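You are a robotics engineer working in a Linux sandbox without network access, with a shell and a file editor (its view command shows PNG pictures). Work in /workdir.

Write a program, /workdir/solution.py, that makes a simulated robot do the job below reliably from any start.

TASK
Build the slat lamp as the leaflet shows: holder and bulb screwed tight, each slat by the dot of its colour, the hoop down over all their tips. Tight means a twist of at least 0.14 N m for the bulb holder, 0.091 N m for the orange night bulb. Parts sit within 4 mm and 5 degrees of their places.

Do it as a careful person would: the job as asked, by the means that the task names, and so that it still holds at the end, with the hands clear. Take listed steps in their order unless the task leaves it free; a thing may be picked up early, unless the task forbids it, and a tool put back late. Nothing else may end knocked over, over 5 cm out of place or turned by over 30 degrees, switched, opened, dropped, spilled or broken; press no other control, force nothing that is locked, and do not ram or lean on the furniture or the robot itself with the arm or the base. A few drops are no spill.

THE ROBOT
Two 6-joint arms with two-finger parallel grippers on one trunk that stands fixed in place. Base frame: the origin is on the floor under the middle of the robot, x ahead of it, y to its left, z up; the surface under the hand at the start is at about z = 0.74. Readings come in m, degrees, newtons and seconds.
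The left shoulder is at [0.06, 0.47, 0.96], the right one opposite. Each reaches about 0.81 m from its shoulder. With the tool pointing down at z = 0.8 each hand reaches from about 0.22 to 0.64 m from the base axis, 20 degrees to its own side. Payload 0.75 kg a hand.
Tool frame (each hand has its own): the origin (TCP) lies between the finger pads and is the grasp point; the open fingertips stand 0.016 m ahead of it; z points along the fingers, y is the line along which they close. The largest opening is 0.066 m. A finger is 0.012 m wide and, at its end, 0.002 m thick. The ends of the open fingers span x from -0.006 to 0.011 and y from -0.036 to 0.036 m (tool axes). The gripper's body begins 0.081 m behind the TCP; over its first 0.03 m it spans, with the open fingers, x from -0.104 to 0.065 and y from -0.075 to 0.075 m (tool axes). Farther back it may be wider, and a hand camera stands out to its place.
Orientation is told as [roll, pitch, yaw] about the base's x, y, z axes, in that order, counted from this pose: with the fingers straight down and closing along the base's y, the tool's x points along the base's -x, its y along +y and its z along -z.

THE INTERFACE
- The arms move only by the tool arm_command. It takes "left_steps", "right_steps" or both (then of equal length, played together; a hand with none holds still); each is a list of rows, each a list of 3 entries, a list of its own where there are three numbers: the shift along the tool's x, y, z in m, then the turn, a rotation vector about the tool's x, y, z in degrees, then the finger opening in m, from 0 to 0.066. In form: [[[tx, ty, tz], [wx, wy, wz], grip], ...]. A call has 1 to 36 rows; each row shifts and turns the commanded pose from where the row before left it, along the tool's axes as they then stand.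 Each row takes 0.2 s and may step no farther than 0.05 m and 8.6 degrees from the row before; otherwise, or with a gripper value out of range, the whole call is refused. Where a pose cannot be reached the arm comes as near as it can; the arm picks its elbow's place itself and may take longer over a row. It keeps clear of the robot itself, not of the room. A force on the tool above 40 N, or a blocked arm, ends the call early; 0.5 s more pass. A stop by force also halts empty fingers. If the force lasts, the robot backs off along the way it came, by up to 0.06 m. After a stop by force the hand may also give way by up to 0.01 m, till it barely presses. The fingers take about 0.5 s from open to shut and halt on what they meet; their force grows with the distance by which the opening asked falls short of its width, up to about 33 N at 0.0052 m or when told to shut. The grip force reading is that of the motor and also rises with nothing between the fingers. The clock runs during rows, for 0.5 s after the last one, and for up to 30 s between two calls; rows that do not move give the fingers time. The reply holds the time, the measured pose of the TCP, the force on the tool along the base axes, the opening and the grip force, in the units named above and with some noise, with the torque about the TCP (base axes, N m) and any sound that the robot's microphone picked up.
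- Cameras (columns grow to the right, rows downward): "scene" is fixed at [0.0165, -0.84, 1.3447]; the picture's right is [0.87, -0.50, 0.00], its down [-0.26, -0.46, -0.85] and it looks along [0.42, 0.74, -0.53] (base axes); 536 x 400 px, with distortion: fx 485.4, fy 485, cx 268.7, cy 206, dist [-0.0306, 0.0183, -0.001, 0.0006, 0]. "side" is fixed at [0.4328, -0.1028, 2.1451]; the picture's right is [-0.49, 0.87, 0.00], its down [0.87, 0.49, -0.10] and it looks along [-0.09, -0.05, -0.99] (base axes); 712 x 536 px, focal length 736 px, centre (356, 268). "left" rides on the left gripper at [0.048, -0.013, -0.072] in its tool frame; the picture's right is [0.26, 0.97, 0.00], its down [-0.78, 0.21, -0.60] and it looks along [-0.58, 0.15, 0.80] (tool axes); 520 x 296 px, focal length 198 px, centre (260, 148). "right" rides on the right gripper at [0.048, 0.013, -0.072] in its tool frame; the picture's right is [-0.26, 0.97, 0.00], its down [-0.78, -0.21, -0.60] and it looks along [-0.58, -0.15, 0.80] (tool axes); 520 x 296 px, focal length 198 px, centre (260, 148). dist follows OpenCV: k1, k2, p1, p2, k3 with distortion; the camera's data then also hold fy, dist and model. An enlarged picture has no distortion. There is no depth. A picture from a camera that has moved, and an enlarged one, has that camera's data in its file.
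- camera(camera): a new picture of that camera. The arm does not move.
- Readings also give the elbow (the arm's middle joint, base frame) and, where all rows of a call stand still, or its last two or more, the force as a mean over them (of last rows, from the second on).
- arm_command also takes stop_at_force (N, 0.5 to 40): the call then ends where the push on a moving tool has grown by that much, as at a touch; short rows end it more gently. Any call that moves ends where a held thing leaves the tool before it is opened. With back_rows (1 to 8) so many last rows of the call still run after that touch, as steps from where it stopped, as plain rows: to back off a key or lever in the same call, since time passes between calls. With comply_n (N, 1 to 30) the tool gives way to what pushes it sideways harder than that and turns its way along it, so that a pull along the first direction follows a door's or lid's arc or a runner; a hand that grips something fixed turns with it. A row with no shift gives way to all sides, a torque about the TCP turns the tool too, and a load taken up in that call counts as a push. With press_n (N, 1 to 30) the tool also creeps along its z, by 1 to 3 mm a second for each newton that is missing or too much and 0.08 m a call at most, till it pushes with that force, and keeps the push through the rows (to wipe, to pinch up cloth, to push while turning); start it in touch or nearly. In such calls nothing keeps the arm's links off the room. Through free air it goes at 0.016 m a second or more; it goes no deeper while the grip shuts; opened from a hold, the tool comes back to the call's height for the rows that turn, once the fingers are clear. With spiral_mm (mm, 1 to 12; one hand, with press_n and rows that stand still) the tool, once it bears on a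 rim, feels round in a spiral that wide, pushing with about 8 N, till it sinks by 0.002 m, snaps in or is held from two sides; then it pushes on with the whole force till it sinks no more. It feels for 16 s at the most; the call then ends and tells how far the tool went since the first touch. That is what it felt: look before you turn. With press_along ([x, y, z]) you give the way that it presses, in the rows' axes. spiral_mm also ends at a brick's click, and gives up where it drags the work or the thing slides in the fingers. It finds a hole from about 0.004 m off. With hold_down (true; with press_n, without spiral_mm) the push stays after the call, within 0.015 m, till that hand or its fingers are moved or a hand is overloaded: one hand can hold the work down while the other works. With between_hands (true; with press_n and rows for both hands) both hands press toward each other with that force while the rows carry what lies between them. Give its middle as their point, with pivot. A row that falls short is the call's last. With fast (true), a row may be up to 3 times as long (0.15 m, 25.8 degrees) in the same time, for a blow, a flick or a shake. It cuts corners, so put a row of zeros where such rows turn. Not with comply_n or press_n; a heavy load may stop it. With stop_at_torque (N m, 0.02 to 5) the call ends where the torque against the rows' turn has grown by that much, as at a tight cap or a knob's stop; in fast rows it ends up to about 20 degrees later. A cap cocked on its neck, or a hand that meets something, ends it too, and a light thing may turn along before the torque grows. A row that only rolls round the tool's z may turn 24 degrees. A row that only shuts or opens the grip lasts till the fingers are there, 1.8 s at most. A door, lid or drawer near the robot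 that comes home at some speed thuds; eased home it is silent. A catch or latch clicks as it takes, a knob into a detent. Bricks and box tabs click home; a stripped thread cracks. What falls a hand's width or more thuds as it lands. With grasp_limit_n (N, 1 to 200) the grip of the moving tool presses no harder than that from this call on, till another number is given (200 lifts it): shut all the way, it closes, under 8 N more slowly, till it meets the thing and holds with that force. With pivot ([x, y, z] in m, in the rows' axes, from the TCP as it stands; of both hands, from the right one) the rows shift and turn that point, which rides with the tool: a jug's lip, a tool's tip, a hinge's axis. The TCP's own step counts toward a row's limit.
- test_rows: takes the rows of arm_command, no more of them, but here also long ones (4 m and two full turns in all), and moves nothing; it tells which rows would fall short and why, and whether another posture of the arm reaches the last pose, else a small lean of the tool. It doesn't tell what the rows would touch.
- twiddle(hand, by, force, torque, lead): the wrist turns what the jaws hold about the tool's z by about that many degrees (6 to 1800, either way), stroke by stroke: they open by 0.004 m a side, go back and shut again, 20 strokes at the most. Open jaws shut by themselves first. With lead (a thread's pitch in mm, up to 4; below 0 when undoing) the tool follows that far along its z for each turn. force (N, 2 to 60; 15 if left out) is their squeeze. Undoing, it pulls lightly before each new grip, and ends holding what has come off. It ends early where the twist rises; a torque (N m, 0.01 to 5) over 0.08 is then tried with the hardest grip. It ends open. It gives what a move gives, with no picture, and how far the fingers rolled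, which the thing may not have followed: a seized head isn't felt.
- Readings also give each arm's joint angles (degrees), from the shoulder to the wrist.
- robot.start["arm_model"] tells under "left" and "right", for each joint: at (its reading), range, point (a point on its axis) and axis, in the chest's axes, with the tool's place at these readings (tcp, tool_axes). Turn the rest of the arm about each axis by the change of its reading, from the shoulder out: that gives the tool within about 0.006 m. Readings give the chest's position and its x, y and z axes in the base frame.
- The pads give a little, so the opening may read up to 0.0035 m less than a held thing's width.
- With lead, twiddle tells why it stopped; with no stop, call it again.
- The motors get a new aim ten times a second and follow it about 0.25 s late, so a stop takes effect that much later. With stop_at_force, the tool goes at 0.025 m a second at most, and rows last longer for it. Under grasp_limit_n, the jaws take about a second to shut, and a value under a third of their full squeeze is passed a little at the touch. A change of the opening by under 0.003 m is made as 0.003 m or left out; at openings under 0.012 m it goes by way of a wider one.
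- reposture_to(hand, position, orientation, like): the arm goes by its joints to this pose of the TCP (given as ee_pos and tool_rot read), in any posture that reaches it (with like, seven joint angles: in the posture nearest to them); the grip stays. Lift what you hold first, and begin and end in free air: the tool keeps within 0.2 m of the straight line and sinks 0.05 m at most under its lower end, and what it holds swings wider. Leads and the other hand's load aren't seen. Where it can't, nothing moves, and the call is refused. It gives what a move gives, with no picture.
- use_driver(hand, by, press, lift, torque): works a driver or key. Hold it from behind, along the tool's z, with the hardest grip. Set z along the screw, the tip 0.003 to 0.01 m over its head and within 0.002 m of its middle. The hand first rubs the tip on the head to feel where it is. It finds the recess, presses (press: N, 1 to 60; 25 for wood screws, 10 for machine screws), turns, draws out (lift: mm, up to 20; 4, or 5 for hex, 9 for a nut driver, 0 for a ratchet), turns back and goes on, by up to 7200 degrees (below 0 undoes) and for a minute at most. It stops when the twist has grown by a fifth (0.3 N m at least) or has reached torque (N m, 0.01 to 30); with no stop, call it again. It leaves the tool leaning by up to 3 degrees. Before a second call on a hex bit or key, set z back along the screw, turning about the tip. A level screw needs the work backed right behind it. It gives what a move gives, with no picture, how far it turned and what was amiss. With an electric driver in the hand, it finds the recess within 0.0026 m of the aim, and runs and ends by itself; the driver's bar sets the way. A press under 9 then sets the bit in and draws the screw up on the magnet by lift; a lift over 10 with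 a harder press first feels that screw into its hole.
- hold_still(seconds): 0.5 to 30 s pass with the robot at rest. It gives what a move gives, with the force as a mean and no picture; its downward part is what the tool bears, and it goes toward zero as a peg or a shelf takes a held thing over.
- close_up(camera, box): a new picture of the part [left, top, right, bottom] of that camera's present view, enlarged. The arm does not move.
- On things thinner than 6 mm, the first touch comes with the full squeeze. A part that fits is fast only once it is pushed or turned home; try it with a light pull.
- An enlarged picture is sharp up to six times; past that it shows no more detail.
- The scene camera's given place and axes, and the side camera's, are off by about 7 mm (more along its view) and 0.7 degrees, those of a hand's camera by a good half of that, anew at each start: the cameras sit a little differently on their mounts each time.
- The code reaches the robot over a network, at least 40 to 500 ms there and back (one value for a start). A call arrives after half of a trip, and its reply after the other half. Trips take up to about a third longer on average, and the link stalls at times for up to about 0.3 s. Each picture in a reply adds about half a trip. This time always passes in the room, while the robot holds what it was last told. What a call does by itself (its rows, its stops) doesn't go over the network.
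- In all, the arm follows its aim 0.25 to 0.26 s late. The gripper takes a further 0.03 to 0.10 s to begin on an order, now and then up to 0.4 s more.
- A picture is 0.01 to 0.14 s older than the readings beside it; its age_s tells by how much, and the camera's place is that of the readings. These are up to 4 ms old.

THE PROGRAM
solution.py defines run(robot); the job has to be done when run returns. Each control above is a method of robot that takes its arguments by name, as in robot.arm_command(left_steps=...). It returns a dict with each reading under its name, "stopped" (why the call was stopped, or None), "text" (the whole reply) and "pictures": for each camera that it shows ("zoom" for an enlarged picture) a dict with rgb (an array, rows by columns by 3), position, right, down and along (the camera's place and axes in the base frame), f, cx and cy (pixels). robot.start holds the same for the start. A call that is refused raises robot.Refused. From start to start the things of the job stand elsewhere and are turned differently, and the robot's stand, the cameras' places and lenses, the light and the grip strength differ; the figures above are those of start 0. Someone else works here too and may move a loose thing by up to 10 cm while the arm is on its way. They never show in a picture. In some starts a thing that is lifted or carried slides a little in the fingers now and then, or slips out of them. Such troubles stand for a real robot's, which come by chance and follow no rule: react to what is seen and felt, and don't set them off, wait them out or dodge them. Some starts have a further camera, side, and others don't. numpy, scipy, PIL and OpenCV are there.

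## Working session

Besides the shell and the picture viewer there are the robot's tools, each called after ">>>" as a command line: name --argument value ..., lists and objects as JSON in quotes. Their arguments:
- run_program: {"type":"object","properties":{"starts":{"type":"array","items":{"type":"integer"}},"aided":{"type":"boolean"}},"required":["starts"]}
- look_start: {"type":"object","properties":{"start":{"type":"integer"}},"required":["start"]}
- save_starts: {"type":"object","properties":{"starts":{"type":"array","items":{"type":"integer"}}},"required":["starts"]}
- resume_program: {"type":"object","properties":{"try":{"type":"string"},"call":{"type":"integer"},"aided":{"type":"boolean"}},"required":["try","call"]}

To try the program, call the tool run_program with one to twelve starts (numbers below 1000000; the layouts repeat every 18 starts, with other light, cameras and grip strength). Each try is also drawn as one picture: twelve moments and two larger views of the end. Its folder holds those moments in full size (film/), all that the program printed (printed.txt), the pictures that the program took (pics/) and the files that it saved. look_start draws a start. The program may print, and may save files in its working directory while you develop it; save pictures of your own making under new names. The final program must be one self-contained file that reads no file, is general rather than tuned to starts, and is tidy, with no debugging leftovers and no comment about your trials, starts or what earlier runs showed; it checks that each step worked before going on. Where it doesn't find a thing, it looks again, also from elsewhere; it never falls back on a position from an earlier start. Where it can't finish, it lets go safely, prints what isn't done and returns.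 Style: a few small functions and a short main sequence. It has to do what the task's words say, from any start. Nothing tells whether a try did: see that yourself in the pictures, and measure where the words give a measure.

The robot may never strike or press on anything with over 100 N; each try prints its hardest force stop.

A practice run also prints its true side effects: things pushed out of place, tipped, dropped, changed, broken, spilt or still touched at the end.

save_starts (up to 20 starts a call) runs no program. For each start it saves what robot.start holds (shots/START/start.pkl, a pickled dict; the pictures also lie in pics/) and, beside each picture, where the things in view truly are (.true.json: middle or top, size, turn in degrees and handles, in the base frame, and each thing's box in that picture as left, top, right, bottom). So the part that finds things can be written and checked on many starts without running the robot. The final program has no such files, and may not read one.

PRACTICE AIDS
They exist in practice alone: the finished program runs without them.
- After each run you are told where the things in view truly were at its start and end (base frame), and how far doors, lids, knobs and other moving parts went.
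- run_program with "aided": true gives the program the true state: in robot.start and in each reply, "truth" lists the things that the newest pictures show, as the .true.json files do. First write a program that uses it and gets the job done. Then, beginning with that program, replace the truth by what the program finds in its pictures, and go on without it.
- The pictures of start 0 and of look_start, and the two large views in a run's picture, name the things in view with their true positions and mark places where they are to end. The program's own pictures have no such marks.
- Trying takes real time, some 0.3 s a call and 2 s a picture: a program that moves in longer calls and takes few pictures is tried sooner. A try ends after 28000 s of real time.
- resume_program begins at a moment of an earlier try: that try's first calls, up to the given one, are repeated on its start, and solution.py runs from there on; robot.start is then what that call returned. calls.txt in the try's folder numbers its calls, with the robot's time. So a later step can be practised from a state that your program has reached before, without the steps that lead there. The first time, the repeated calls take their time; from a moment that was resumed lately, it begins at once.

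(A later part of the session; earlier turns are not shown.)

>>> resume_program --try "032_start133" --call 705 --aided true

```text
start 133: the program ran to its end; ended at 1646 s after 28 calls; force stops 0; side effects: slat hoop is still touched; picture: runs/035_start133/film.png
truly, at the start (base frame, m): shade slat middle [0.324, -0.195, 0.813], turned -90.0 degrees; shade slat middle [0.278, 0.115, 0.813], turned -90.0 degrees; shade slat middle [0.416, -0.195, 0.813], turned -90.0 degrees; shade slat middle [0.462, 0.115, 0.813], turned -90.0 degrees; shade slat middle [0.37, 0.115, 0.813], turned -90.0 degrees; shade slat middle [0.462, -0.195, 0.813], turned -90.0 degrees; shade slat middle [0.508, 0.115, 0.813], turned -90.0 degrees; shade slat middle [0.278, -0.195, 0.813], turned -90.0 degrees; shade slat middle [0.508, -0.195, 0.813], turned -90.0 degrees; shade slat middle [0.416, 0.115, 0.813], turned -90.0 degrees; shade slat middle [0.324, 0.115, 0.813], turned -90.0 degrees; shade slat middle [0.37, -0.195, 0.813], turned -90.0 degrees; grooved hoop middle [0.38, 0.221, 0.758], turned 167.0 degrees; bulb holder middle [0.376, -0.287, 0.766], turned 123.0 degrees; orange night bulb middle [0.439, -0.309, 0.763], turned 139.0 degrees; slotted lamp base middle [0.405, -0.04, 0.771], turned -90.0 degrees
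truly, at the end (base frame, m): shade slat middle [0.429, -0.084, 0.827], turned -150.0 degrees; shade slat middle [0.446, -0.064, 0.827], turned -121.0 degrees; shade slat middle [0.38, -0.081, 0.827], turned 150.0 degrees; shade slat middle [0.448, -0.016, 0.827], turned -60.0 degrees; shade slat middle [0.428, 0.0, 0.827], turned -30.0 degrees; shade slat middle [0.363, -0.064, 0.827], turned -61.0 degrees; shade slat middle [0.38, 0.004, 0.827], turned 30.0 degrees; shade slat middle [0.404, -0.088, 0.827], turned 180.0 degrees; shade slat middle [0.355, -0.04, 0.827], turned -90.0 degrees; shade slat middle [0.405, 0.01, 0.827], turned 0.0 degrees; shade slat middle [0.453, -0.04, 0.827], turned -91.0 degrees; shade slat middle [0.363, -0.016, 0.827], turned -121.0 degrees; grooved hoop middle [0.469, 0.081, 1.096], turned -14.0 degrees; bulb holder middle [0.405, -0.04, 0.8], turned 151.0 degrees; orange night bulb middle [0.405, -0.04, 0.832], turned -120.0 degrees; slotted lamp base middle [0.405, -0.04, 0.771], turned -90.0 degrees
14.370106006858066

@713 take hoop brown [-28 261 -23] l cost 14 lean -0 w22 ->[-0 0 101] #0 c0.82 [-0.4 -0.1 -0.1 -0.2 -0.1 0.7]
    desc True [0.7 -0.8 20.1][1.1 -1.3 14.5][-1.3 0.2 4.7][-0.7 1.3 -1.2] w20.5
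    own #1 c0.81 [-0.5 0.4 0.8 -0.2 0.3 -0.2]checkpoint held call 725
0.8428143888037056 [-0.49 -0.87 -0.08]
```

```bash
cd /workdir; ls; ls dev runs | head -100; wc -l src/*.py
```

```text
__pycache__
dev
m.png
m_scene0.png
m_scene1.png
mk.sh
mont.py
pics
runs
shots
solution.py
src
start0
summ.py
dev:
base0.py
base1.py
cal1.py
cal2.py
cal3.py
cal4.py
common.py
ed.py
feas.py
feas2.py
feas3.py
fr1.py
fr10.py
fr2.py
fr3.py
fr4.py
fr5.py
fr6.py
fr7.py
fr8.py
fr9.py
kin.py
kin2.py
kin3.py
kin4.py
lib.py
plot.py
pnp0.pkl
pnp0.py
pnp13.pkl
pnp7.pkl
q.py
rec.py
scan1.py
src_old1
src_old2
src_old3
steps.py
t.py
t_fr.py
t_hp.py
t_sl.py
t_survey.py
trace.py
views0.pkl
vw.py

runs:
002_start4
003_start0
004_start0
004_start13
004_start7
005_start1
006_start1
007_start14
008_start14
009_start1
010_start1
011_start1
012_start1
013_start1
014_start1
015_start1
016_start1
017_start1
018_start1
019_start1
020_start1
021_start1
022_start1
023_start1
024_start1
025_start1
025_start20
026_start109
026_start110
026_start111
026_start113
026_start114
026_start117
026_start119
026_start124
027_start117
028_start127
028_start133
029_start10
029_start7
030_start7
031_start7
032_start133
033_start7
034_start7
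035_start133
  181 src/10_head.py
  176 src/20_arm.py
  129 src/25_room.py
   77 src/30_lamp.py
  177 src/40_sight.py
  104 src/50_moves.py
  139 src/60_look.py
  152 src/65_find.py
   89 src/70_handle.py
   69 src/80_build.py
 1293 total
```

```bash
cd /workdir; cat src/10_head.py src/20_arm.py src/25_room.py
```

```text
"""Builds the slat lamp: holder, bulb, twelve slats and the hoop, in the leaflet's order.

The arms' readings are some degrees off, so each arm first calibrates itself on the dots of the
lamp's base. After that every part is measured in the hand cameras before it is taken, while it is
held and once it is placed. Lengths are in metres, angles in radians, places in the base frame.
"""
import itertools
from collections import namedtuple
from functools import cached_property

import cv2
import numpy as np
from scipy.ndimage import gaussian_filter
from scipy.optimize import least_squares, linear_sum_assignment
from scipy.sparse.csgraph import dijkstra
from scipy.spatial.transform import Rotation
from scipy.special import softmax

MM, DEG = 0.001, np.pi / 180
X, Y, Z = np.eye(3)

# The kit.
TABLE_Z, MAT_Z, RACK_Z, DISC_Z = 0.740, 0.751, 0.766, 0.781
DOT_RING, DOT_RADIUS, SLOT_RING = 57 * MM, 4.3 * MM, 48 * MM
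SLOT_ANGLES, SLOT_DEPTH = np.arange(12) * 30 * DEG, 16 * MM
SLOT_ORDER = (0, 1, 11, 2, 3, 4, 8, 9, 10, 5, 6, 7)  # as in the leaflet: far, left, right, near
SLAT, FOOT = np.array([18, 3, 125]) * MM, np.array([[-9, 0, 0], [9, 0, 0]]) * MM
SLAT_COLOURS = ("red", "yellow", "green", "blue")
HUES = {"red": (1, 0.5), "yellow": (0.3, 2.2), "green": (-0.55, 0.85), "blue": (-0.35, -0.2),  # as hue() gives them
        "cream": (0.07, 0.22), "orange": (0.36, 0.9), "brown": (0.35, 0.33)}

# The arms.
UPPER_ARM, FOREARM, HAND, REACH = 0.30594, 0.3, 0.1997, 0.602
JOINT_LOW = np.array([-170, -178, 0, -170, 12, -171]) * DEG
JOINT_HIGH = np.array([170, -12, 143, 170, 122, 171]) * DEG
FRICTION = np.array([0.12, 0.4, 0.2, 0.09, 0.14, 0.05]) * DEG  # how far each joint trails its command
WIDE, LIFT = 66 * MM, 28 * MM
CLEAR = 0.42  # how clearly a part has to show


class Trouble(Exception):
    """A step that did not work."""


# ---------------------------------------------------------------- geometry

def unit(v):
    return v / np.linalg.norm(v, axis=-1, keepdims=True)


def turn(rotvec):
    return Rotation.from_rotvec(rotvec).as_matrix()


def rotvec(matrix):
    return Rotation.from_matrix(matrix).as_rotvec()


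def about(axis, angle):
    """Rotation matrices about the x, y or z axis (0, 1, 2), for one angle or an array of them."""
    i, j = (axis + 1) % 3, (axis + 2) % 3
    m = np.zeros(np.shape(angle) + (3, 3))
    m[..., axis, axis] = 1
    m[..., i, i] = m[..., j, j] = np.cos(angle)
    m[..., j, i] = np.sin(angle)
    m[..., i, j] = -m[..., j, i]
    return m


def heading(angle):
    return np.stack([np.cos(angle), np.sin(angle), np.zeros_like(angle)], -1)


def pose(position=(0, 0, 0), axes=np.eye(3)):
    position = np.asarray(position, float)
    m = np.zeros(np.broadcast_shapes(position.shape[:-1], axes.shape[:-2]) + (4, 4))
    m[..., :3, :3], m[..., :3, 3], m[..., 3, 3] = axes, position, 1
    return m


def place(frame, points):
    """Points given in a frame, in the frame's parent."""
    return points @ frame[:3, :3].T + frame[:3, 3]


def shifted(frame, shift):
    return pose(shift) @ frame


def nudged(frame, change):
    """The frame after a shift and a turn (six numbers) along and about its own axes."""
    return frame @ pose(change[:3], turn(change[3:6]))


def sizes(*six):
    """Three shifts in mm and three turns in degrees."""
    return np.array(six) * np.repeat([MM, DEG], 3)


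def pointing(direction):
    """Axes with z along a direction that is not plumb, and x as far up as it can be."""
    z = unit(direction)
    y = unit(np.cross(z, Z))
    return np.stack([np.cross(y, z), y, z], -1)


def downward(yaw, lean=0.0, roll=0.0):
    """Axes of a tool that points down, turned by yaw, then tipped about its own y and x."""
    return about(2, yaw) @ np.diag([-1.0, 1, -1]) @ about(1, lean) @ about(0, roll)


inverse = np.linalg.inv
WRIST_TO_TOOL = np.array([[0, 0, 1.0], [0, 1, 0], [-1, 0, 0]])


def links(shoulder, q):
    """Elbow, wrist and tool frame at the joint angles q, given the frame in which the shoulder is fixed."""
    upper = shoulder[:3, :3] @ about(2, q[..., 0]) @ about(1, q[..., 1])
    fore = upper @ about(1, q[..., 2])
    axes = fore @ about(0, q[..., 3]) @ about(1, q[..., 4]) @ about(0, q[..., 5]) @ WRIST_TO_TOOL
    elbow = shoulder[:3, 3] + UPPER_ARM * upper[..., 0]
    wrist = elbow + FOREARM * fore[..., 0]
    return elbow, wrist, pose(wrist + HAND * axes[..., 2], axes)


def joint_angles(shoulder, tool):
    """Joint angles, elbow up, for a tool frame; the arm is straight where it is out of reach."""
    tool = inverse(shoulder) @ tool
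    w = tool[..., :3, 3] - HAND * tool[..., :3, 2]
    span = np.linalg.norm(w, axis=-1)
    bend = np.arccos(np.clip((span ** 2 - UPPER_ARM ** 2 - FOREARM ** 2) / (2 * UPPER_ARM * FOREARM), -1, 1))
    waist = np.arctan2(w[..., 1], w[..., 0])
    lift = -np.arcsin(w[..., 2] / span) - np.arctan2(FOREARM * np.sin(bend), UPPER_ARM + FOREARM * np.cos(bend))
    m = np.swapaxes(about(2, waist) @ about(1, lift + bend), -1, -2) @ tool[..., :3, :3] @ WRIST_TO_TOOL.T
    return np.stack([waist, lift, bend, np.arctan2(m[..., 1, 0], -m[..., 2, 0]),
                     np.arccos(np.clip(m[..., 0, 0], -1, 1)), np.arctan2(m[..., 0, 1], m[..., 0, 2])], -1)


def camera_frame(picture):
    axes = np.array([picture["right"], picture["down"], picture["along"]]).T
    return pose(picture["position"], turn(rotvec(axes)))


class View:
    """A picture together with the true frame of its camera."""

    def __init__(self, picture, frame, joints=None):
        self.rgb = np.asarray(picture["rgb"])
        self.smooth = cv2.GaussianBlur(self.rgb, (0, 0), 0.8)
        self.hiding = np.zeros((0, 4))  # balls that may hide things in it
        self.focal, self.centre = picture["f"], np.array([picture["cx"], picture["cy"]])
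        self.frame, self.joints = frame, joints

    def pixels(self, points, frame=None):
        frame = self.frame if frame is None else frame
        local = (points - frame[:3, 3]) @ frame[:3, :3]
        return local[..., :2] / np.maximum(local[..., 2:], 1e-3) * self.focal + self.centre

    def shows(self, pixels, margin=1):
        return np.all((pixels > margin) & (pixels < np.array(self.rgb.shape[1::-1]) - margin), -1)

    def sees(self, points, margin=1):
        return self.shows(self.pixels(points), margin) & in_sight(self.frame[:3, 3], points, self.hiding)

    def colours(self, pixels, image=None):
        """Colours at a two-dimensional array of pixels."""
        image = self.rgb if image is None else image
        u = np.clip(pixels - 0.5, -9, 9999).astype(np.float32)
        return cv2.remap(image, u, None, cv2.INTER_LINEAR, borderMode=cv2.BORDER_REPLICATE).astype(np.float32)

    def from_above(self, middle, half, step):
        """The level square round a point as seen from straight above: columns along x, rows along y."""
        return self.colours(self.pixels(level_grid(middle, half, step)))


def level_grid(middle, half, step):
    count = int(round(half / step))
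    line = np.arange(-count, count + 1) * step
    return middle + line[None, :, None] * X + line[:, None, None] * Y


# ---------------------------------------------------------------- the arms

class Arm:
    """One arm with its hand camera. Its poses are true ones: the readings corrected by calibration."""

    # How large the errors may be: joint offsets, shift and turn of the shoulder, shift and turn of the camera.
    ERROR_SIZE = np.r_[np.array([1, 0.6, 0.5, 2.5, 2.5, 4]) * DEG, sizes(8, 8, 8, 0.6, 0.6, 0.6), sizes(4, 4, 4, 0.4, 0.4, 0.4)]

    def __init__(self, robot, side):
        self.robot, self.side, self.reply = robot, side, robot.start
        self.read_shoulder = pose(np.add(robot.start["chest position"], robot.start["arm_model"][side]["point"][1]))
        self.command = self.read_pose()
        self.read_mount = inverse(self.command) @ camera_frame(robot.start["pictures"][side])
        self.size = np.array(robot.start["pictures"][side]["rgb"].shape[1::-1])
        self.lens = View(robot.start["pictures"][side], None)
        self.errors, self.sightings = np.zeros(18), []
        self.goal, self.slack, self.sag = self.joints(), np.zeros(6), np.zeros(6)
        self.opening, self.load, self.hold, self.parked = WIDE, None, None, False

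    def read(self, name):
        return np.array(self.reply[f"{self.side}_{name}"], float)

    def read_pose(self):
        axes = Rotation.from_euler("xyz", self.read("tool_rot"), degrees=True).as_matrix()
        return pose(self.read("ee_pos"), axes @ downward(0.0))

    def joints(self):
        return joint_angles(self.read_shoulder, self.read_pose())

    @property
    def shoulder(self):
        return nudged(self.read_shoulder, self.errors[6:12])

    @property
    def mount(self):
        return nudged(self.read_mount, self.errors[12:])

    def tool(self, q=None):
        return links(self.shoulder, (self.joints() if q is None else q) + self.errors[:6])[2]

    def solve(self, tool):
        return joint_angles(self.shoulder, tool) - self.errors[:6]

    def reaches(self, tool, reach=REACH):
        q = self.solve(tool)
        span = np.linalg.norm(tool[..., :3, 3] - HAND * tool[..., :3, 2] - self.shoulder[:3, 3], axis=-1)
        return (span < reach) & np.all((q > JOINT_LOW) & (q < JOINT_HIGH), -1)

    def balls(self):
        """Balls that fill the hand and what it holds, in the tool's frame."""
        if self.load is None:
            return hand_balls(self.opening)
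        return np.r_[hand_balls(self.read("width")), place_balls(self.hold, self.load.balls)]

    def body(self):
        """Boxes round upper arm, forearm, hand and fingers."""
        elbow, wrist, tool = links(self.shoulder, self.joints() + self.errors[:6])
        return [beam(self.shoulder[:3, 3], elbow, 0.09), beam(elbow, wrist, 0.08),
                Thing("hand", tool @ pose([-0.022, 0, -0.24]), (0.19, 0.165, 0.176)),
                Thing("fingers", tool @ pose([0, 0, -0.064]), (0.06, self.opening + 0.054, 0.08))]

    def send(self, commands, **options):
        """Plays commanded tool frames, one a row."""
        for first in range(0, len(commands), 36):
            rows = []
            for command in commands[first:first + 36]:
                step = inverse(self.command) @ command
                rows.append([step[:3, 3].tolist(), (rotvec(step[:3, :3]) / DEG).tolist(), float(self.opening)])
                self.command = command
            self.reply = self.robot.arm_command(**{f"{self.side}_steps": rows}, **options)
            if self.load is not None:
                self.load.frame = self.tool() @ self.hold
            if self.reply["stopped"] or "out of reach" in self.reply["text"]:
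                self.command, self.goal = self.read_pose(), self.joints()
                raise Trouble(f"the {self.side} arm {self.reply['stopped'] or 'fell short'}")

    def friction(self, q):
        """The shoulder's friction grows with the load of the outstretched arm."""
        return FRICTION + np.eye(6)[1] * 1.55 * DEG * np.linalg.norm(links(np.eye(4), q)[1][:2])

    def follow(self, path, rest=1):
        """Runs through joint angles, one set a row, leading each joint by what friction and sag hold back."""
        commands, self.parked = [], False
        for q in list(path) + [path[-1]] * rest:
            change = q - self.goal
            self.slack = np.where(abs(change) > 0.01 * DEG, np.sign(change) * self.friction(q), self.slack)
            commands.append(links(self.read_shoulder, q + self.slack - self.sag)[2])
            self.goal = q
        self.send(commands)

    def settle(self):
        """Learns the sag from where the joints have come to rest in free air."""
        self.sag, self.goal = self.sag + self.joints() - self.goal, self.joints()

    def swing(self, end):
        """Moves to a set of joint angles, easing in and out."""
        tools = self.tool(np.linspace(self.goal, end, 9))
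        steps = inverse(tools[:-1]) @ tools[1:]
        rows = 8 * max(np.linalg.norm(steps[:, :3, 3], axis=1).max() / 0.022,
                       np.linalg.norm(rotvec(steps[:, :3, :3]), axis=1).max() / (4.8 * DEG))
        ease = (1 - np.cos(np.linspace(0, np.pi, int(rows) + 4)[1:])) / 2
        self.follow(self.goal + ease[:, None] * (end - self.goal))
        self.settle()

    def slide(self, target, step=5 * MM):
        """Moves the tool in a straight line."""
        start = self.tool(self.goal)
        shift, spin = target[:3, 3] - start[:3, 3], rotvec(target[:3, :3] @ start[:3, :3].T)
        rows = int(max(np.linalg.norm(shift) / step, np.linalg.norm(spin) / (3 * DEG))) + 1
        part = np.linspace(0, 1, rows + 1)[1:, None]
        self.follow(self.solve(pose(start[:3, 3] + part * shift, turn(part * spin) @ start[:3, :3])))

    def rise(self, height=LIFT):
        self.slide(shifted(self.tool(), height * Z))
        self.settle()

    def steer(self, target, hold=np.eye(4), free=True):
        """A fine step of the tool, or of a frame that it holds, toward a target. Tells how far off it is then.

        The arm follows small turns only in jumps, so the step is a pure shift: the best of many that are tried
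        on a model of the joints' friction.
        """
        if free:
            self.settle()
        random, play = np.random.default_rng(0), self.friction(self.goal)
        shift = (target - self.tool(self.goal) @ hold)[:3, 3]
        for spread in (4 * MM, 1.5 * MM, 0.4 * MM):
            shifts = shift + random.normal(0, spread, (1500, 3))
            changes = joint_angles(self.read_shoulder, shifted(self.command, shifts)) - joint_angles(self.read_shoulder, self.command)
            taken_up = np.clip(self.slack + 0.9 * changes, -play, play) - self.slack
            misses = (self.tool(self.goal + changes - taken_up) @ hold - target)[:, :3, 3]
            best = np.linalg.norm(np.c_[misses / MM * [3, 3, 1], taken_up / (0.3 * DEG)], axis=1).argmin()
            shift = shifts[best]
        self.goal, self.slack = self.goal + changes[best] - taken_up[best], self.slack + taken_up[best]
        self.send(shifted(self.command, np.outer((0.5, 1, 1), shift)), comply_n=30)
        return (self.tool() @ hold - target)[:3, 3]

    def grip(self, opening, **options):
        self.opening = opening
        self.send([self.command] * 3, **options)
        return self.read("width")

    def look(self, points=None):
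        """A new picture, enlarged round the given points if there are any."""
        if points is None:
            reply = self.robot.camera(camera=self.side)
        else:
            pixels = np.clip(self.lens.pixels(points, self.tool() @ self.mount), 0, self.size)
            low, high = pixels.min(0), pixels.max(0)
            size = self.size * np.clip(((high - low) / self.size).max(), 1 / 6, 1)
            corner = np.clip((low + high - size) / 2, 0, self.size - size)
            reply = self.robot.close_up(camera=self.side, box=np.r_[corner, corner + size].round().astype(int).tolist())
        picture, = reply["pictures"].values()
        q = joint_angles(self.read_shoulder, camera_frame(picture) @ inverse(self.read_mount))
        return View(picture, self.tool(q) @ self.mount, q)

    def calibrate(self, lamp, loose):
        """Fits the arm's errors to all that it has seen of the lamp's dots; if loose, the lamp's frame too."""
        def misfit(scaled):
            self.errors = scaled[:18] * self.ERROR_SIZE
            dots = dots_of(nudged(lamp, scaled[18:] * freedom))
            cameras = self.tool(np.array([view.joints for view, _, _ in self.sightings])) @ self.mount
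            off = [(view.pixels(dots[numbers], camera) - pixels).ravel() / view.focal * 1000
                   for camera, (view, numbers, pixels) in zip(cameras, self.sightings)]
            return np.concatenate(off + [scaled])

        freedom = sizes(100, 100, 0, 0, 0, 10) * loose
        best = np.r_[self.errors / self.ERROR_SIZE, np.zeros(6)]
        for loss in ("linear", "soft_l1"):
            best = least_squares(misfit, best, loss=loss).x
        misfit(best)
        for view, _, _ in self.sightings:
            view.frame = self.tool(view.joints) @ self.mount
        return nudged(lamp, best[18:] * freedom)


# ---------------------------------------------------------------- keeping clear of things

class Thing:
    """Something that takes up room: a box of this size that stands on the origin of its frame."""

    def __init__(self, name, frame, size, colour=None):
        self.name, self.frame, self.size, self.colour = name, frame, np.array(size, float), colour
        self.on_lamp = False

    def distances(self, points):
        outside = abs((points - self.middle) @ self.frame[:3, :3]) - self.size / 2
        return np.linalg.norm(np.maximum(outside, 0), axis=-1) + np.minimum(outside.max(-1), 0)

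    @property
    def middle(self):
        return place(self.frame, Z * self.size / 2)

    @property
    def corners(self):
        return place(self.frame, np.array(list(itertools.product((-0.5, 0.5), (-0.5, 0.5), (0, 1)))) * self.size)

    @cached_property
    def balls(self):
        """Balls that fill it, as rows of x, y, z and radius in its own frame."""
        radius = max(self.size.min() / 2, 3 * MM)
        room = np.maximum(self.size / 2 - radius, 0)
        centres = itertools.product(*(np.linspace(-r, r, int(np.ceil(r / radius)) + 1) for r in room))
        return np.array([(x, y, z + self.size[2] / 2, radius) for x, y, z in centres])


CLUTTER = Thing("whatever else lies about", pose([0.6, 0, TABLE_Z - 0.2]), (2, 3, 0.28))


def place_balls(frame, balls):
    return np.c_[place(frame, balls[:, :3]), balls[:, 3]]


def beam(start, end, width):
    return Thing("arm", pose(start, pointing(end - start)), (width, width, np.linalg.norm(end - start)))


def hand_balls(opening):
    """Balls that fill a gripper, as rows of x, y, z and radius in the tool's frame."""
    balls = [(0, y, -88, 24) for y in range(-60, 61, 20)] + [(x, 0, -118, 29) for x in (-88, -62, -36)]
    balls += [(53, y, -84, 17) for y in (-24, -8, 8, 24)] + [(36, 0, -108, 24), (0, 0, -125, 36)]
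    balls += [(0, 0, z, 45) for z in (-165, -200)]
    for z, side in itertools.product((15, 11, 6, 0, -7, -15, -25, -37, -50, -64), (-1, 1)):
        half_width, outer, radius = (np.interp(z, (-55, -15, 16), along) for along in ((28, 16, 6), (27, 14, 2), (10, 6, 1)))
        balls += [(2 + x * (half_width - radius), side * (opening / MM / 2 + outer - radius), z, radius) for x in (-1, 0, 1)]
    return np.array(balls) * MM


def gaps(arm, q, things, balls):
    """How far the arm, with these balls at its tool, is from the nearest thing at each set of joint angles."""
    elbow, wrist, tool = links(arm.shoulder, q + arm.errors[:6])
    forearm = wrist[:, None] + np.linspace(0.15, 1, 6)[:, None] * (elbow - wrist)[:, None]
    centres = np.concatenate([balls[:, :3] @ np.swapaxes(tool[:, :3, :3], 1, 2) + tool[:, None, :3, 3], forearm], 1)
    radii = np.broadcast_to(np.r_[balls[:, 3], [0.04] * 6], centres.shape[:2])
    result = np.full(radii.shape, 0.05)
    for thing in things:
        extent = abs(thing.frame[:3, :3]) @ thing.size / 2
        near = (abs(centres - thing.middle) - extent).max(-1) < radii + 0.05
        result[near] = np.minimum(result[near], thing.distances(centres[near]) - radii[near])
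    return result.min(1, initial=0.05)


def waypoints(arm, start, end, count):
    """Joint angles at random round the way between two sets of them, most of them higher up."""
    random = np.random.default_rng(count)
    ends = arm.tool(np.array([start, end]))[random.integers(2, size=count)]
    shifts = random.normal(0, 0.03, (count, 3)) + random.uniform(0, 0.16, (count, 1)) * Z
    lifted = shifted(ends, shifts)
    between = start + random.uniform(-0.2, 1.2, (count, 1)).clip(0, 1) * (end - start)
    between += random.normal(0, np.array([5, 6, 14, 8, 12, 10]) * DEG, (count, 6))
    between[:, 1] -= random.uniform(0, 25 * DEG, count)
    between = between.clip(JOINT_LOW + DEG, JOINT_HIGH - DEG)
    return np.r_[arm.solve(lifted[arm.reaches(lifted)]), between[arm.reaches(arm.tool(between))]]


def find_route(arm, end, things, balls):
    """Corners of a way to the joint angles end that keeps clear of the things."""
    ends = np.array([arm.goal, end])
    end_gaps, end_heights = gaps(arm, ends, things, balls), gaps(arm, ends, [CLUTTER], balls)
    end_places = arm.tool(ends)[:, :3, 3]

    def clear(q, margin):
        away = np.linalg.norm(arm.tool(q)[:, None, :3, 3] - end_places, axis=2)
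        return ((gaps(arm, q, things, balls) > np.minimum(margin, (end_gaps - 1.5 * MM + 0.2 * away).min(1)))
                & (gaps(arm, q, [CLUTTER], balls) > np.minimum(0, (end_heights - 10 * MM + 0.3 * away).min(1))))

    for margin, count in ((22 * MM, 60), (16 * MM, 120), (11 * MM, 250)):
        nodes = waypoints(arm, *ends, count)
        nodes = np.r_[ends, nodes[clear(nodes, margin)]]
        lengths = np.linalg.norm((nodes[:, None] - nodes) * [0.55, 0.55, 0.4, 0.25, 0.3, 0.15], axis=2)
        costs, proven = lengths + 0.08, set()
        for _ in range(4 * count):
            total, before = dijkstra(costs, indices=0, return_predecessors=True)
            if np.isinf(total[1]):
                break
            chain = [1]
            while chain[0]:
                chain.insert(0, before[chain[0]])
            for a, b in set(zip(chain, chain[1:])) - proven:
                if not clear(np.linspace(nodes[a], nodes[b], int(lengths[a, b] / (8 * MM)) + 3), margin).all():
                    costs[a, b] = costs[b, a] = 0
                    break
                proven.add((a, b))
            else:
                return nodes[chain[1:]]
    raise Trouble(f"there is no free way for the {arm.side} arm")


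def fixtures(board):
    """What stands still round the lamp's base: table, mat, the robot's plate, racks, stand and leaflet."""
    def block(name, x, y, z, size, tip=0.0):
        return Thing(name, board @ pose([x, y, z - DISC_Z], about(1, tip)), size)

    return [Thing("table", pose([0.6, 0, TABLE_Z - 0.2]), (2, 3, 0.2)),
            Thing("robot's plate", pose([-0.1, 0, TABLE_Z]), (0.62, 1.3, 0.1)),
            *(Thing("shoulder", pose([0.06, y, TABLE_Z]), (0.14, 0.14, 0.26)) for y in (-0.47, 0.47)),
            block("mat", -0.015, 0, TABLE_Z, (0.32, 0.76, MAT_Z - TABLE_Z)),
            block("plate", 0, 0, MAT_Z, (0.15, 0.15, 0.02)),
            block("disc", 0, 0, MAT_Z, (0.125, 0.125, DISC_Z - MAT_Z)),
            block("rack", -0.012, 0.155, MAT_Z, (0.28, 0.032, RACK_Z - MAT_Z)),
            block("rack", -0.012, -0.155, MAT_Z, (0.28, 0.032, RACK_Z - MAT_Z)),
            block("stand", 0.0495, -0.3, MAT_Z, (0.028, 0.028, RACK_Z - MAT_Z)),
            block("leaflet", 0.208, 0, TABLE_Z - 0.023, (0.1, 0.45, 0.31), 27 * DEG)]
```

```bash
cd /workdir; cat src/30_lamp.py src/40_sight.py src/50_moves.py
```

```text
# ---------------------------------------------------------------- seeing the lamp's base

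def dots_of(lamp):
    return place(lamp, DOT_RING * heading(SLOT_ANGLES))


def find_slot_ring(view, middle, half):
    """Where the ring of dark slots shows near a point: its score and the pixels of the dots round it."""
    top = view.from_above(middle, half + 0.06, MM).max(2)
    dark = cv2.morphologyEx(top, cv2.MORPH_BLACKHAT, np.ones((9, 9), np.uint8))
    grid = level_grid(np.zeros(3), 0.06, MM)
    best = (-1, None)
    for scale, yaw in itertools.product(np.linspace(0.85, 1.15, 7), np.arange(-12, 13, 4) * DEG):
        outward = heading(SLOT_ANGLES + yaw)
        slots = (abs(grid @ outward.T - scale * SLOT_RING) < 2 * MM) & (abs(grid @ np.cross(Z, outward).T) < 9 * MM)
        pattern = cv2.GaussianBlur(slots.any(2).astype(np.float32), (0, 0), 1.5)
        _, score, _, at = cv2.minMaxLoc(cv2.matchTemplate(dark, pattern, cv2.TM_CCOEFF_NORMED))
        if score > best[0]:
            centre = middle + np.array([at[0] * MM - half, at[1] * MM - half, 0])
            best = (score, view.pixels(centre + scale * DOT_RING * outward))
    return best


def find_dot(view, point, search):
    """The pixel of the round dot near a point of the disc, or None."""
    step = 0.25 * MM
    patch = view.from_above(point, search + 6 * MM, step)
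    radius = np.linalg.norm(level_grid(np.zeros(3), 6 * MM, step), axis=2)
    window = (radius < DOT_RADIUS + 1.4 * MM).astype(np.float32)
    disc = np.clip((DOT_RADIUS - radius) / (0.6 * MM) + 0.5, 0, 1)
    disc = ((disc - np.average(disc, weights=window)) * window).astype(np.float32)
    explained, variation = 0, 60 * window.sum()
    for channel in cv2.split(patch):
        explained += cv2.matchTemplate(channel, disc, cv2.TM_CCORR) ** 2 / (disc ** 2).sum()
        variation += (cv2.matchTemplate(channel ** 2, window, cv2.TM_CCORR)
                      - cv2.matchTemplate(channel, window, cv2.TM_CCORR) ** 2 / window.sum())
    match = explained / variation
    _, score, _, (i, j) = cv2.minMaxLoc(match)
    if score < 0.6 or not 0 < min(i, j) <= max(i, j) < len(match) - 1:
        return None
    peak = [k + (a - c) / (2 * (a - 2 * b + c)) for k, (a, b, c) in ((i, match[j, i - 1:i + 2]), (j, match[j - 1:j + 2, i]))]
    found = point + np.r_[np.array(peak) - (len(match) - 1) / 2, 0] * step
    return view.pixels(found) if view.shows(view.pixels(found + DOT_RADIUS * heading(SLOT_ANGLES))).all() else None


def find_dots(view, lamp, search):
    """The dots that show: their numbers and their pixels."""
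    found = {k: find_dot(view, dot, search) for k, dot in enumerate(dots_of(lamp))}
    numbers = [k for k in found if found[k] is not None]
    return numbers, np.array([found[k] for k in numbers]).reshape(-1, 2)


def fit_lamp(view, lamp, numbers, pixels, free=sizes(50, 50, 30, 9, 9, 12)):
    """The lamp's frame that puts its dots at these pixels; free tells how far it may move each way."""
    def misfit(scaled):
        off = view.pixels(dots_of(nudged(lamp, scaled * free))[numbers]) - pixels
        return np.r_[off.ravel() / view.focal * 1000, scaled]

    rough = least_squares(misfit, np.zeros(6)).x
    return nudged(lamp, least_squares(misfit, rough, loss="soft_l1").x * free)


def sight_lamp(view, lamp, half):
    """Dots of the empty base in a picture whose camera may be far off: their numbers and pixels, or None."""
    score, pixels = find_slot_ring(view, lamp[:3, 3], half)
    if score < 0.3:
        return None
    numbers, camera = list(range(12)), view.frame
    for search in (6 * MM, 4 * MM, 2 * MM):
        view.frame = lamp @ inverse(fit_lamp(view, lamp, numbers, pixels)) @ view.frame
        numbers, pixels = find_dots(view, lamp, search)
        if len(numbers) < 6:
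            break
    view.frame = camera
    return (numbers, pixels) if len(numbers) >= 6 else None


# ---------------------------------------------------------------- seeing the parts

def lathe(*profile):
    """Points of a round body, from pairs of height and radius in mm."""
    ring = heading(np.arange(36) * 10 * DEG)
    return np.concatenate([height * Z + radius * ring for height, radius in profile]) * MM


def spiral(radius, low, high):
    return (np.linspace(low, high, 24)[:, None] * Z + radius * heading(np.arange(24) * 105 * DEG)) * MM


def slat_shape():
    rim = [(-1, 0, 0), (1, 0, 0)] + [(np.cos(a), 116, np.sin(a)) for a in np.linspace(0, np.pi, 11)]
    return np.array([(x * r, y, z + up * r) for x, z, up in rim for r, y in ((9, 0.7), (9, -0.7), (8.3, 1.5), (8.3, -1.5))]) * MM


# The convex pieces of each part, in its own frame.
SHAPES = {"slat": [slat_shape()],
          "holder": [lathe((0, 14.2), (3, 14.7), (36, 14.7), (38, 14.2))],
          "bulb": [lathe((18, 7), (21, 9.5), (29, 12.7), (49, 12.8), (55.5, 11), (59, 7), (60, 3)), lathe((0, 3), (4, 6), (18, 6.5))],
          "hoop": [lathe((0, 59.5), (15, 59.5))]}
# Points at which each part shows its colour.
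PAINT = {"slat": spiral(0, 20, 115), "holder": spiral(11, 7, 31), "bulb": spiral(6, 36, 52), "hoop": spiral(48, 12, 12)}


def in_sight(camera, points, balls):
    """Whether each point is seen from the camera's place without a ball in between."""
    way, to_balls = camera - points, balls[:, :3] - points[..., None, :]
    along = (to_balls * unit(way)[..., None, :]).sum(-1)
    between = (along > 0) & (along < np.linalg.norm(way, axis=-1, keepdims=True) - 35 * MM)
    return ~(between & ((to_balls ** 2).sum(-1) - along ** 2 < (balls[:, 3] + MM) ** 2)).any(-1)


def outline(view, name, frame):
    """Points on the part's outline in a picture, their outward normals there, and the part's mask."""
    points, normals, mask = [], [], np.zeros(view.rgb.shape[:2], np.uint8)
    for shape in SHAPES[name]:
        corners = place(frame, shape)
        corners = corners[cv2.convexHull(view.pixels(corners).astype(np.float32), returnPoints=False)[:, 0]]
        pixels = view.pixels(corners)
        sides = np.roll(pixels, -1, 0) - pixels
        ends = np.r_[0, np.cumsum(np.linalg.norm(sides, axis=1))]
        at = np.interp(np.arange(1, ends[-1], np.clip(ends[-1] / 150, 2, 5)), ends, np.arange(len(ends)))[:2000]
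        side = at.astype(int)
        points.append(corners[side] + (at - side)[:, None] * (np.roll(corners, -1, 0) - corners)[side])
        normals.append(unit(sides[side] @ [[0, -1], [1, 0]]))
        cv2.fillConvexPoly(mask, (np.clip(pixels - 0.5, -3e4, 3e4) * 16).astype(np.int32), 1, shift=4)
    points, normals = np.concatenate(points), np.concatenate(normals)
    keep = view.sees(points, 4) & (view.colours((view.pixels(points) + 2 * normals)[None], mask)[0] == 0)
    return points[keep], normals[keep], mask


def hue(colours):
    """Colours without their brightness: how much redder than green and how much greener than blue they are."""
    return -np.diff(np.log(colours + 8.0))


def colour_match(colours, name):
    """From 0 to 1, how like the named colour these are, allowing for light that makes it paler or deeper."""
    seen, known = hue(colours), np.array(HUES[name])
    depth = np.clip(seen @ known / (known @ known), 0.55, 1.3)
    off = np.linalg.norm(seen - depth[..., None] * known, axis=-1) / (0.16 + 0.12 * np.linalg.norm(known))
    return np.exp(-off ** 2) * (colours.max(-1) > (100 if name in ("cream", "orange") else 30))


def colour_change(colours, axis):
    """How the colour changes along an axis of a picture; mere shading counts for less."""
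    light = np.log(colours + 20)
    return 2 * np.gradient(light - 0.6 * light.mean(-1, keepdims=True), axis=axis)


def edge_offsets(view, points, normals, mask, reach):
    """How far outward from each point of an outline the picture puts the edge, how surely, and the contrast."""
    step = max(0.7, reach / 14)
    offsets = np.arange(-16, 17) * step
    lines = view.pixels(points)[:, None] + offsets[:, None] * normals[:, None]
    colours, inside = view.colours(lines, view.smooth), view.colours(lines, mask) > 0
    bins = tuple(np.moveaxis(colours // 8, -1, 0).astype(int))
    shares = []
    for part in (inside, ~inside & (offsets > 0)):
        counts = np.zeros((32, 32, 32))
        np.add.at(counts, bins, part / (part.sum() + 1))
        shares.append(gaussian_filter(counts, 1)[bins] + 2e-5)
    belongs = np.clip(np.log(shares[0] / shares[1]), -2, 2)
    edges = 1 - 0.04 / (np.linalg.norm(colour_change(colours, 1), axis=-1) + 0.04)
    evidence = 0.5 * (np.cumsum(belongs, 1) - belongs / 2) + 4 * edges - 2 * (offsets / reach) ** 2
    weights = softmax(evidence, axis=1)
    mean = weights @ offsets
    return mean, np.sqrt(weights @ offsets ** 2 - mean ** 2 + step ** 2 / 2), edges[:, 15:18].max(1)


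def clearness(view, thing, frame):
    """From 0 to 1, how well a picture shows a part at a frame: its outline, on every side, and its colour."""
    points, normals, mask = outline(view, thing.name, frame)
    if len(points) < 20:
        return 0
    contrasts, sides = edge_offsets(view, points, normals, mask, 4)[2], np.exp(6 * (normals @ normals.T - 1))
    score = (contrasts.mean() + (sides @ contrasts / sides.sum(1)).min()) / 2
    colours = paint(view, thing.name, frame)
    if thing.colour and len(colours) > 3:
        light = np.log(colours.max(1) + 8)
        score *= min(1, 1.7 * np.mean(colour_match(colours, thing.colour) * (light > np.median(light) - 0.4)))
    return score


def paint(view, name, frame):
    points = place(frame, PAINT[name])
    return view.colours(view.pixels(points)[None], view.smooth)[0, view.sees(points)]


def outline_misfit(view, name, frame, pivot, freedom, reach):
    """For each point of the outline: how the freedoms move it, its share, and where the edge is and how surely."""
    points, normals, mask = outline(view, name, frame)
    if len(points) < 10:
        return np.zeros((0, 9))
    scale = view.focal / np.linalg.norm(points - view.frame[:3, 3], axis=1).mean()
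    tries = [view.pixels(place(nudged(pivot, 0.01 * step) @ inverse(pivot), points)) for step in np.diag(freedom)]
    slopes = ((np.array(tries) - view.pixels(points)) * normals).sum(-1).T / 0.01
    shares = 1 / np.exp(30 * (normals @ normals.T - 1)).sum(1)  # short sides count as much as long ones
    return np.column_stack([slopes, shares, *edge_offsets(view, points, normals, mask, max(reach * scale, 4))[:2]])


def fit_part(views, thing, pivot, freedom, starts):
    """Fits a part's outline to the pictures, moving it along and about the axes of pivot by about freedom.

    Tells how clearly it shows then, and if it does, the part keeps its new frame.
    """
    best, on_pivot = (0, thing.frame), inverse(pivot) @ thing.frame
    for change in np.random.default_rng(0).normal(0, 1, (starts, 6)) * (np.arange(starts)[:, None] > 0):
        for reach in np.array([6, 6, 4, 3, 2, 1.5, 1, 0.6]) * MM:
            moved = nudged(pivot, change * freedom)
            table = np.concatenate([outline_misfit(view, thing.name, moved @ on_pivot, moved, freedom, reach) for view in views])
            slopes, (shares, offsets, spreads), step = table[:, :6], table[:, 6:].T, np.zeros(6)
            for loose in (6, 3, 2):
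                weights = 3 * shares / (spreads ** 2 + ((offsets - slopes @ step) / loose) ** 2)
                step = np.linalg.solve(slopes.T * weights @ slopes + np.eye(6), slopes.T * weights @ offsets - change)
            change = change + step
        frame = nudged(pivot, change * freedom) @ on_pivot
        score = np.mean([clearness(view, thing, frame) for view in views]) - 0.002 * change @ change
        best = max(best, (score, frame), key=lambda fit: fit[0])
    if best[0] > CLEAR:
        thing.frame = best[1]
    return best[0]


def edge_field(image):
    """The strength of the edge at each pixel, times the cosine and the sine of twice its direction."""
    across, down = (colour_change(cv2.GaussianBlur(image, (0, 0), 1), axis) for axis in (1, 0))
    change = np.sqrt((across ** 2 + down ** 2).sum(-1, keepdims=True))
    return np.dstack([(across ** 2 - down ** 2).sum(-1), 2 * (across * down).sum(-1)]) / (change + 1e-6) / (change + 0.02)


def scan(view, thing, frames, half):
    """Slides the look of a part at each of the frames over a level square; the best matches come first."""
    step, camera, level = 1.5 * MM, view.frame[:3, 3], place(frames[0], Z * thing.size / 2)
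    pad, found = round(thing.size.max() / 2 / step) + 8, []
    top = view.from_above(level, half + pad * step, step)
    field = np.dstack([edge_field(top), colour_match(top, thing.colour)]).astype(np.float32)
    field *= view.shows(view.pixels(level_grid(level, half + pad * step, step)), 3)[..., None]

    def flat(points):
        on_level = camera + (points - camera) * (level[2] - camera[2]) / (points[:, 2:] - camera[2])
        return np.clip((on_level - level)[:, :2] / step + pad, 0, 2 * pad)

    for frame in frames:
        mask, painted = np.zeros((2 * pad + 1, 2 * pad + 1, 3), np.float32), np.zeros((2 * pad + 1,) * 2)
        for shape in SHAPES[thing.name]:
            cv2.fillConvexPoly(mask, cv2.convexHull((16 * flat(place(frame, shape))).astype(np.int32)), (1, 1, 1), shift=4)
        np.add.at(painted, tuple(flat(place(frame, PAINT[thing.name])).round().astype(int).T[::-1]), 0.02)
        edges = edge_field(mask)
        match = cv2.matchTemplate(field, np.dstack([edges / np.linalg.norm(edges, axis=2).sum(), painted]).astype(np.float32), cv2.TM_CCORR)
        for j, i in np.argwhere((match == cv2.dilate(match, np.ones((15, 15)))) & (match > 0.6)):
            found.append((match[j, i], shifted(frame, np.r_[np.array([i, j]) - len(match) // 2, 0] * step)))
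    return [frame for _, frame in sorted(found, key=lambda match: -match[0])]


# ---------------------------------------------------------------- choosing how to move a thing

Grasp = namedtuple("Grasp", "tool cost width opening")  # tool: the tool's frame in the thing's
Move = namedtuple("Move", "cost arm source grasp target")


def pinch(point, axes):
    """The tool frame that has the middle of the fingers' ends at a point."""
    return pose(point - axes @ np.array([3, 0, 9]) * MM, axes)


def slat_grasps():
    """Near the tip: by the faces, best with a lean at which the hand's camera sees the foot, or by the edges."""
    grasps = []
    for lean, flip in itertools.product(range(-70, 71, 5), (0, 180)):
        cost = abs(lean + 5) / 12 + 3 * (not -15 <= lean <= 10)
        for depth in (6, 12):
            tool = pinch(Z * (SLAT[2] - depth * MM), downward(flip * DEG, lean * DEG))
            grasps.append(Grasp(tool, cost + (depth < 10), SLAT[1], 13 * MM))
        tool = pinch(Z * (SLAT[2] - 13 * MM), downward((flip + 90) * DEG, lean * DEG))
        grasps.append(Grasp(tool, cost + 12, SLAT[0], 24 * MM))
    return grasps


def round_grasps(heights, width, extra=0):
    """Across a round body at heights on its axis, with the hand tipped from its top end by any angle."""
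    grasps = []
    for height, tip, flip, spin in itertools.product(heights, range(35, 140, 10), (0, 1), range(-36, 37, 9)):
        axes = about(2, spin * DEG) @ downward(flip * np.pi, (1 - 2 * flip) * tip * DEG)
        short = (1 + abs(spin) / 12) * MM * (axes[:, 2] * [1, 1, 0])  # keeps the lower finger off the mat
        cost = abs(spin) / 12 + abs(tip - 55) / 30 + abs(height - heights[0]) / 8 + extra
        grasps.append(Grasp(pinch(height * MM * Z - short, axes), cost, width, width + 10 * MM))
    return grasps


def hoop_grasps():
    """By the wall, with one finger inside."""
    return [Grasp(pinch(np.array([0, 48.5, 9]) * MM, downward(flip * DEG, lean * DEG)), abs(lean) / 15, 22 * MM, 34 * MM)
            for lean, flip in itertools.product(range(-60, 61, 10), (0, 180))]


def likenesses(name, frame):
    """The frames in which a part takes up the same room in the same way."""
    if name == "slat":
        return frame @ pose(axes=about(2, np.array([0, np.pi])))
    if abs(frame[2, 2]) > 0.8:
        return frame @ pose(axes=about(2, np.arange(24) * 15 * DEG))
    return pose(frame[:3, 3], pointing(frame[:3, 2]))[None]


def awkwardness(arm, tools, opening, things):
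    """What speaks against the hand going straight down to each of these frames; infinite where it cannot."""
    both = np.stack([tools, shifted(tools, LIFT * Z)])
    possible = arm.reaches(both).all(0) & (tools[..., 2, 2] < -0.3)
    cost = np.full(possible.shape, np.inf)
    if possible.any():
        q = arm.solve(both[:, possible])
        gap = gaps(arm, q.reshape(-1, 6), things, hand_balls(opening)).reshape(2, -1).min(0) / MM
        strain = np.maximum(0, 25 * DEG - q[1, :, 2]) * 8 + np.maximum(0, 25 * DEG - q[0, :, 4]) * 8
        cost[possible] = np.where(gap > -1, 20 / (abs(gap) + 2) + 20 * (gap < 0), np.inf) + strain + 0.2 * abs(q[0, :, 3:]) @ [1, 0, 1]
    return cost


def grasp_costs(frames, choices, things):
    """Half the cost of a move, for each of the thing's frames and each choice of arm and grasp."""
    costs = np.zeros((len(frames), len(choices)))
    for arm, opening in {(arm, grasp.opening) for arm, grasp in choices}:
        alike = [k for k, choice in enumerate(choices) if choice[0] is arm and choice[1].opening == opening]
        costs[:, alike] = awkwardness(arm, frames[:, None] @ np.array([choices[k][1].tool for k in alike]), opening, things)
    return costs + [(grasp.cost + (arm.side == "left") + 6) / 2 for arm, grasp in choices]


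def plan_move(arms, thing, target, things, rests=np.zeros((0, 4, 4))):
    """The first move of the least awkward way to the target, by way of the rests if that helps."""
    others = [other for other in things if other is not thing]
    sources, targets = likenesses(thing.name, thing.frame), likenesses(thing.name, target)
    choices = list(itertools.product(arms, KINDS[thing.name].grasps))
    costs = grasp_costs(np.r_[sources, targets], choices, others)
    useful = np.union1d(*(np.argsort(part.min(0))[:100] for part in np.split(costs, [len(sources)])))
    if len(rests):
        choices = [choices[k] for k in useful]
        costs = np.r_[costs[:, useful], grasp_costs(rests, choices, others)]
    frames = np.r_[sources, targets, rests]
    steps = np.array([(row + costs).min(1) for row in costs])
    to_go = dijkstra(steps, indices=len(sources) + np.arange(len(targets)), min_only=True)
    totals = (steps + to_go)[:len(sources), len(sources):]
    start, end = np.add(np.unravel_index(totals.argmin(), totals.shape), (0, len(sources)))
    arm, grasp = choices[(costs[start] + costs[end]).argmin()]
    return Move(totals.min(), arm, frames[start], grasp, frames[end])


def slot_frame(slot):
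    """The frame of a slat in a slot, in the lamp's frame."""
    return pose(SLOT_RING * heading(SLOT_ANGLES[slot]) - SLOT_DEPTH * Z, about(2, SLOT_ANGLES[slot] + np.pi / 2))


# Per part: its box, the ways to take it, the grip's force and how far it enters what takes it.
Kind = namedtuple("Kind", "size grasps force entry")
KINDS = {"slat": Kind(SLAT, slat_grasps(), 200, SLOT_DEPTH),
         "holder": Kind(np.array([29.5, 29.5, 38]) * MM, round_grasps((22, 30, 10), 29.5 * MM), 200, 3.5 * MM),
         "bulb": Kind(np.array([25.5, 25.5, 60]) * MM, round_grasps((38, 45), 25.5 * MM) + round_grasps((11,), 13 * MM, 3), 200, 13.4 * MM),
         "hoop": Kind(np.array([119, 119, 15]) * MM, hoop_grasps(), 200, 8 * MM)}
```

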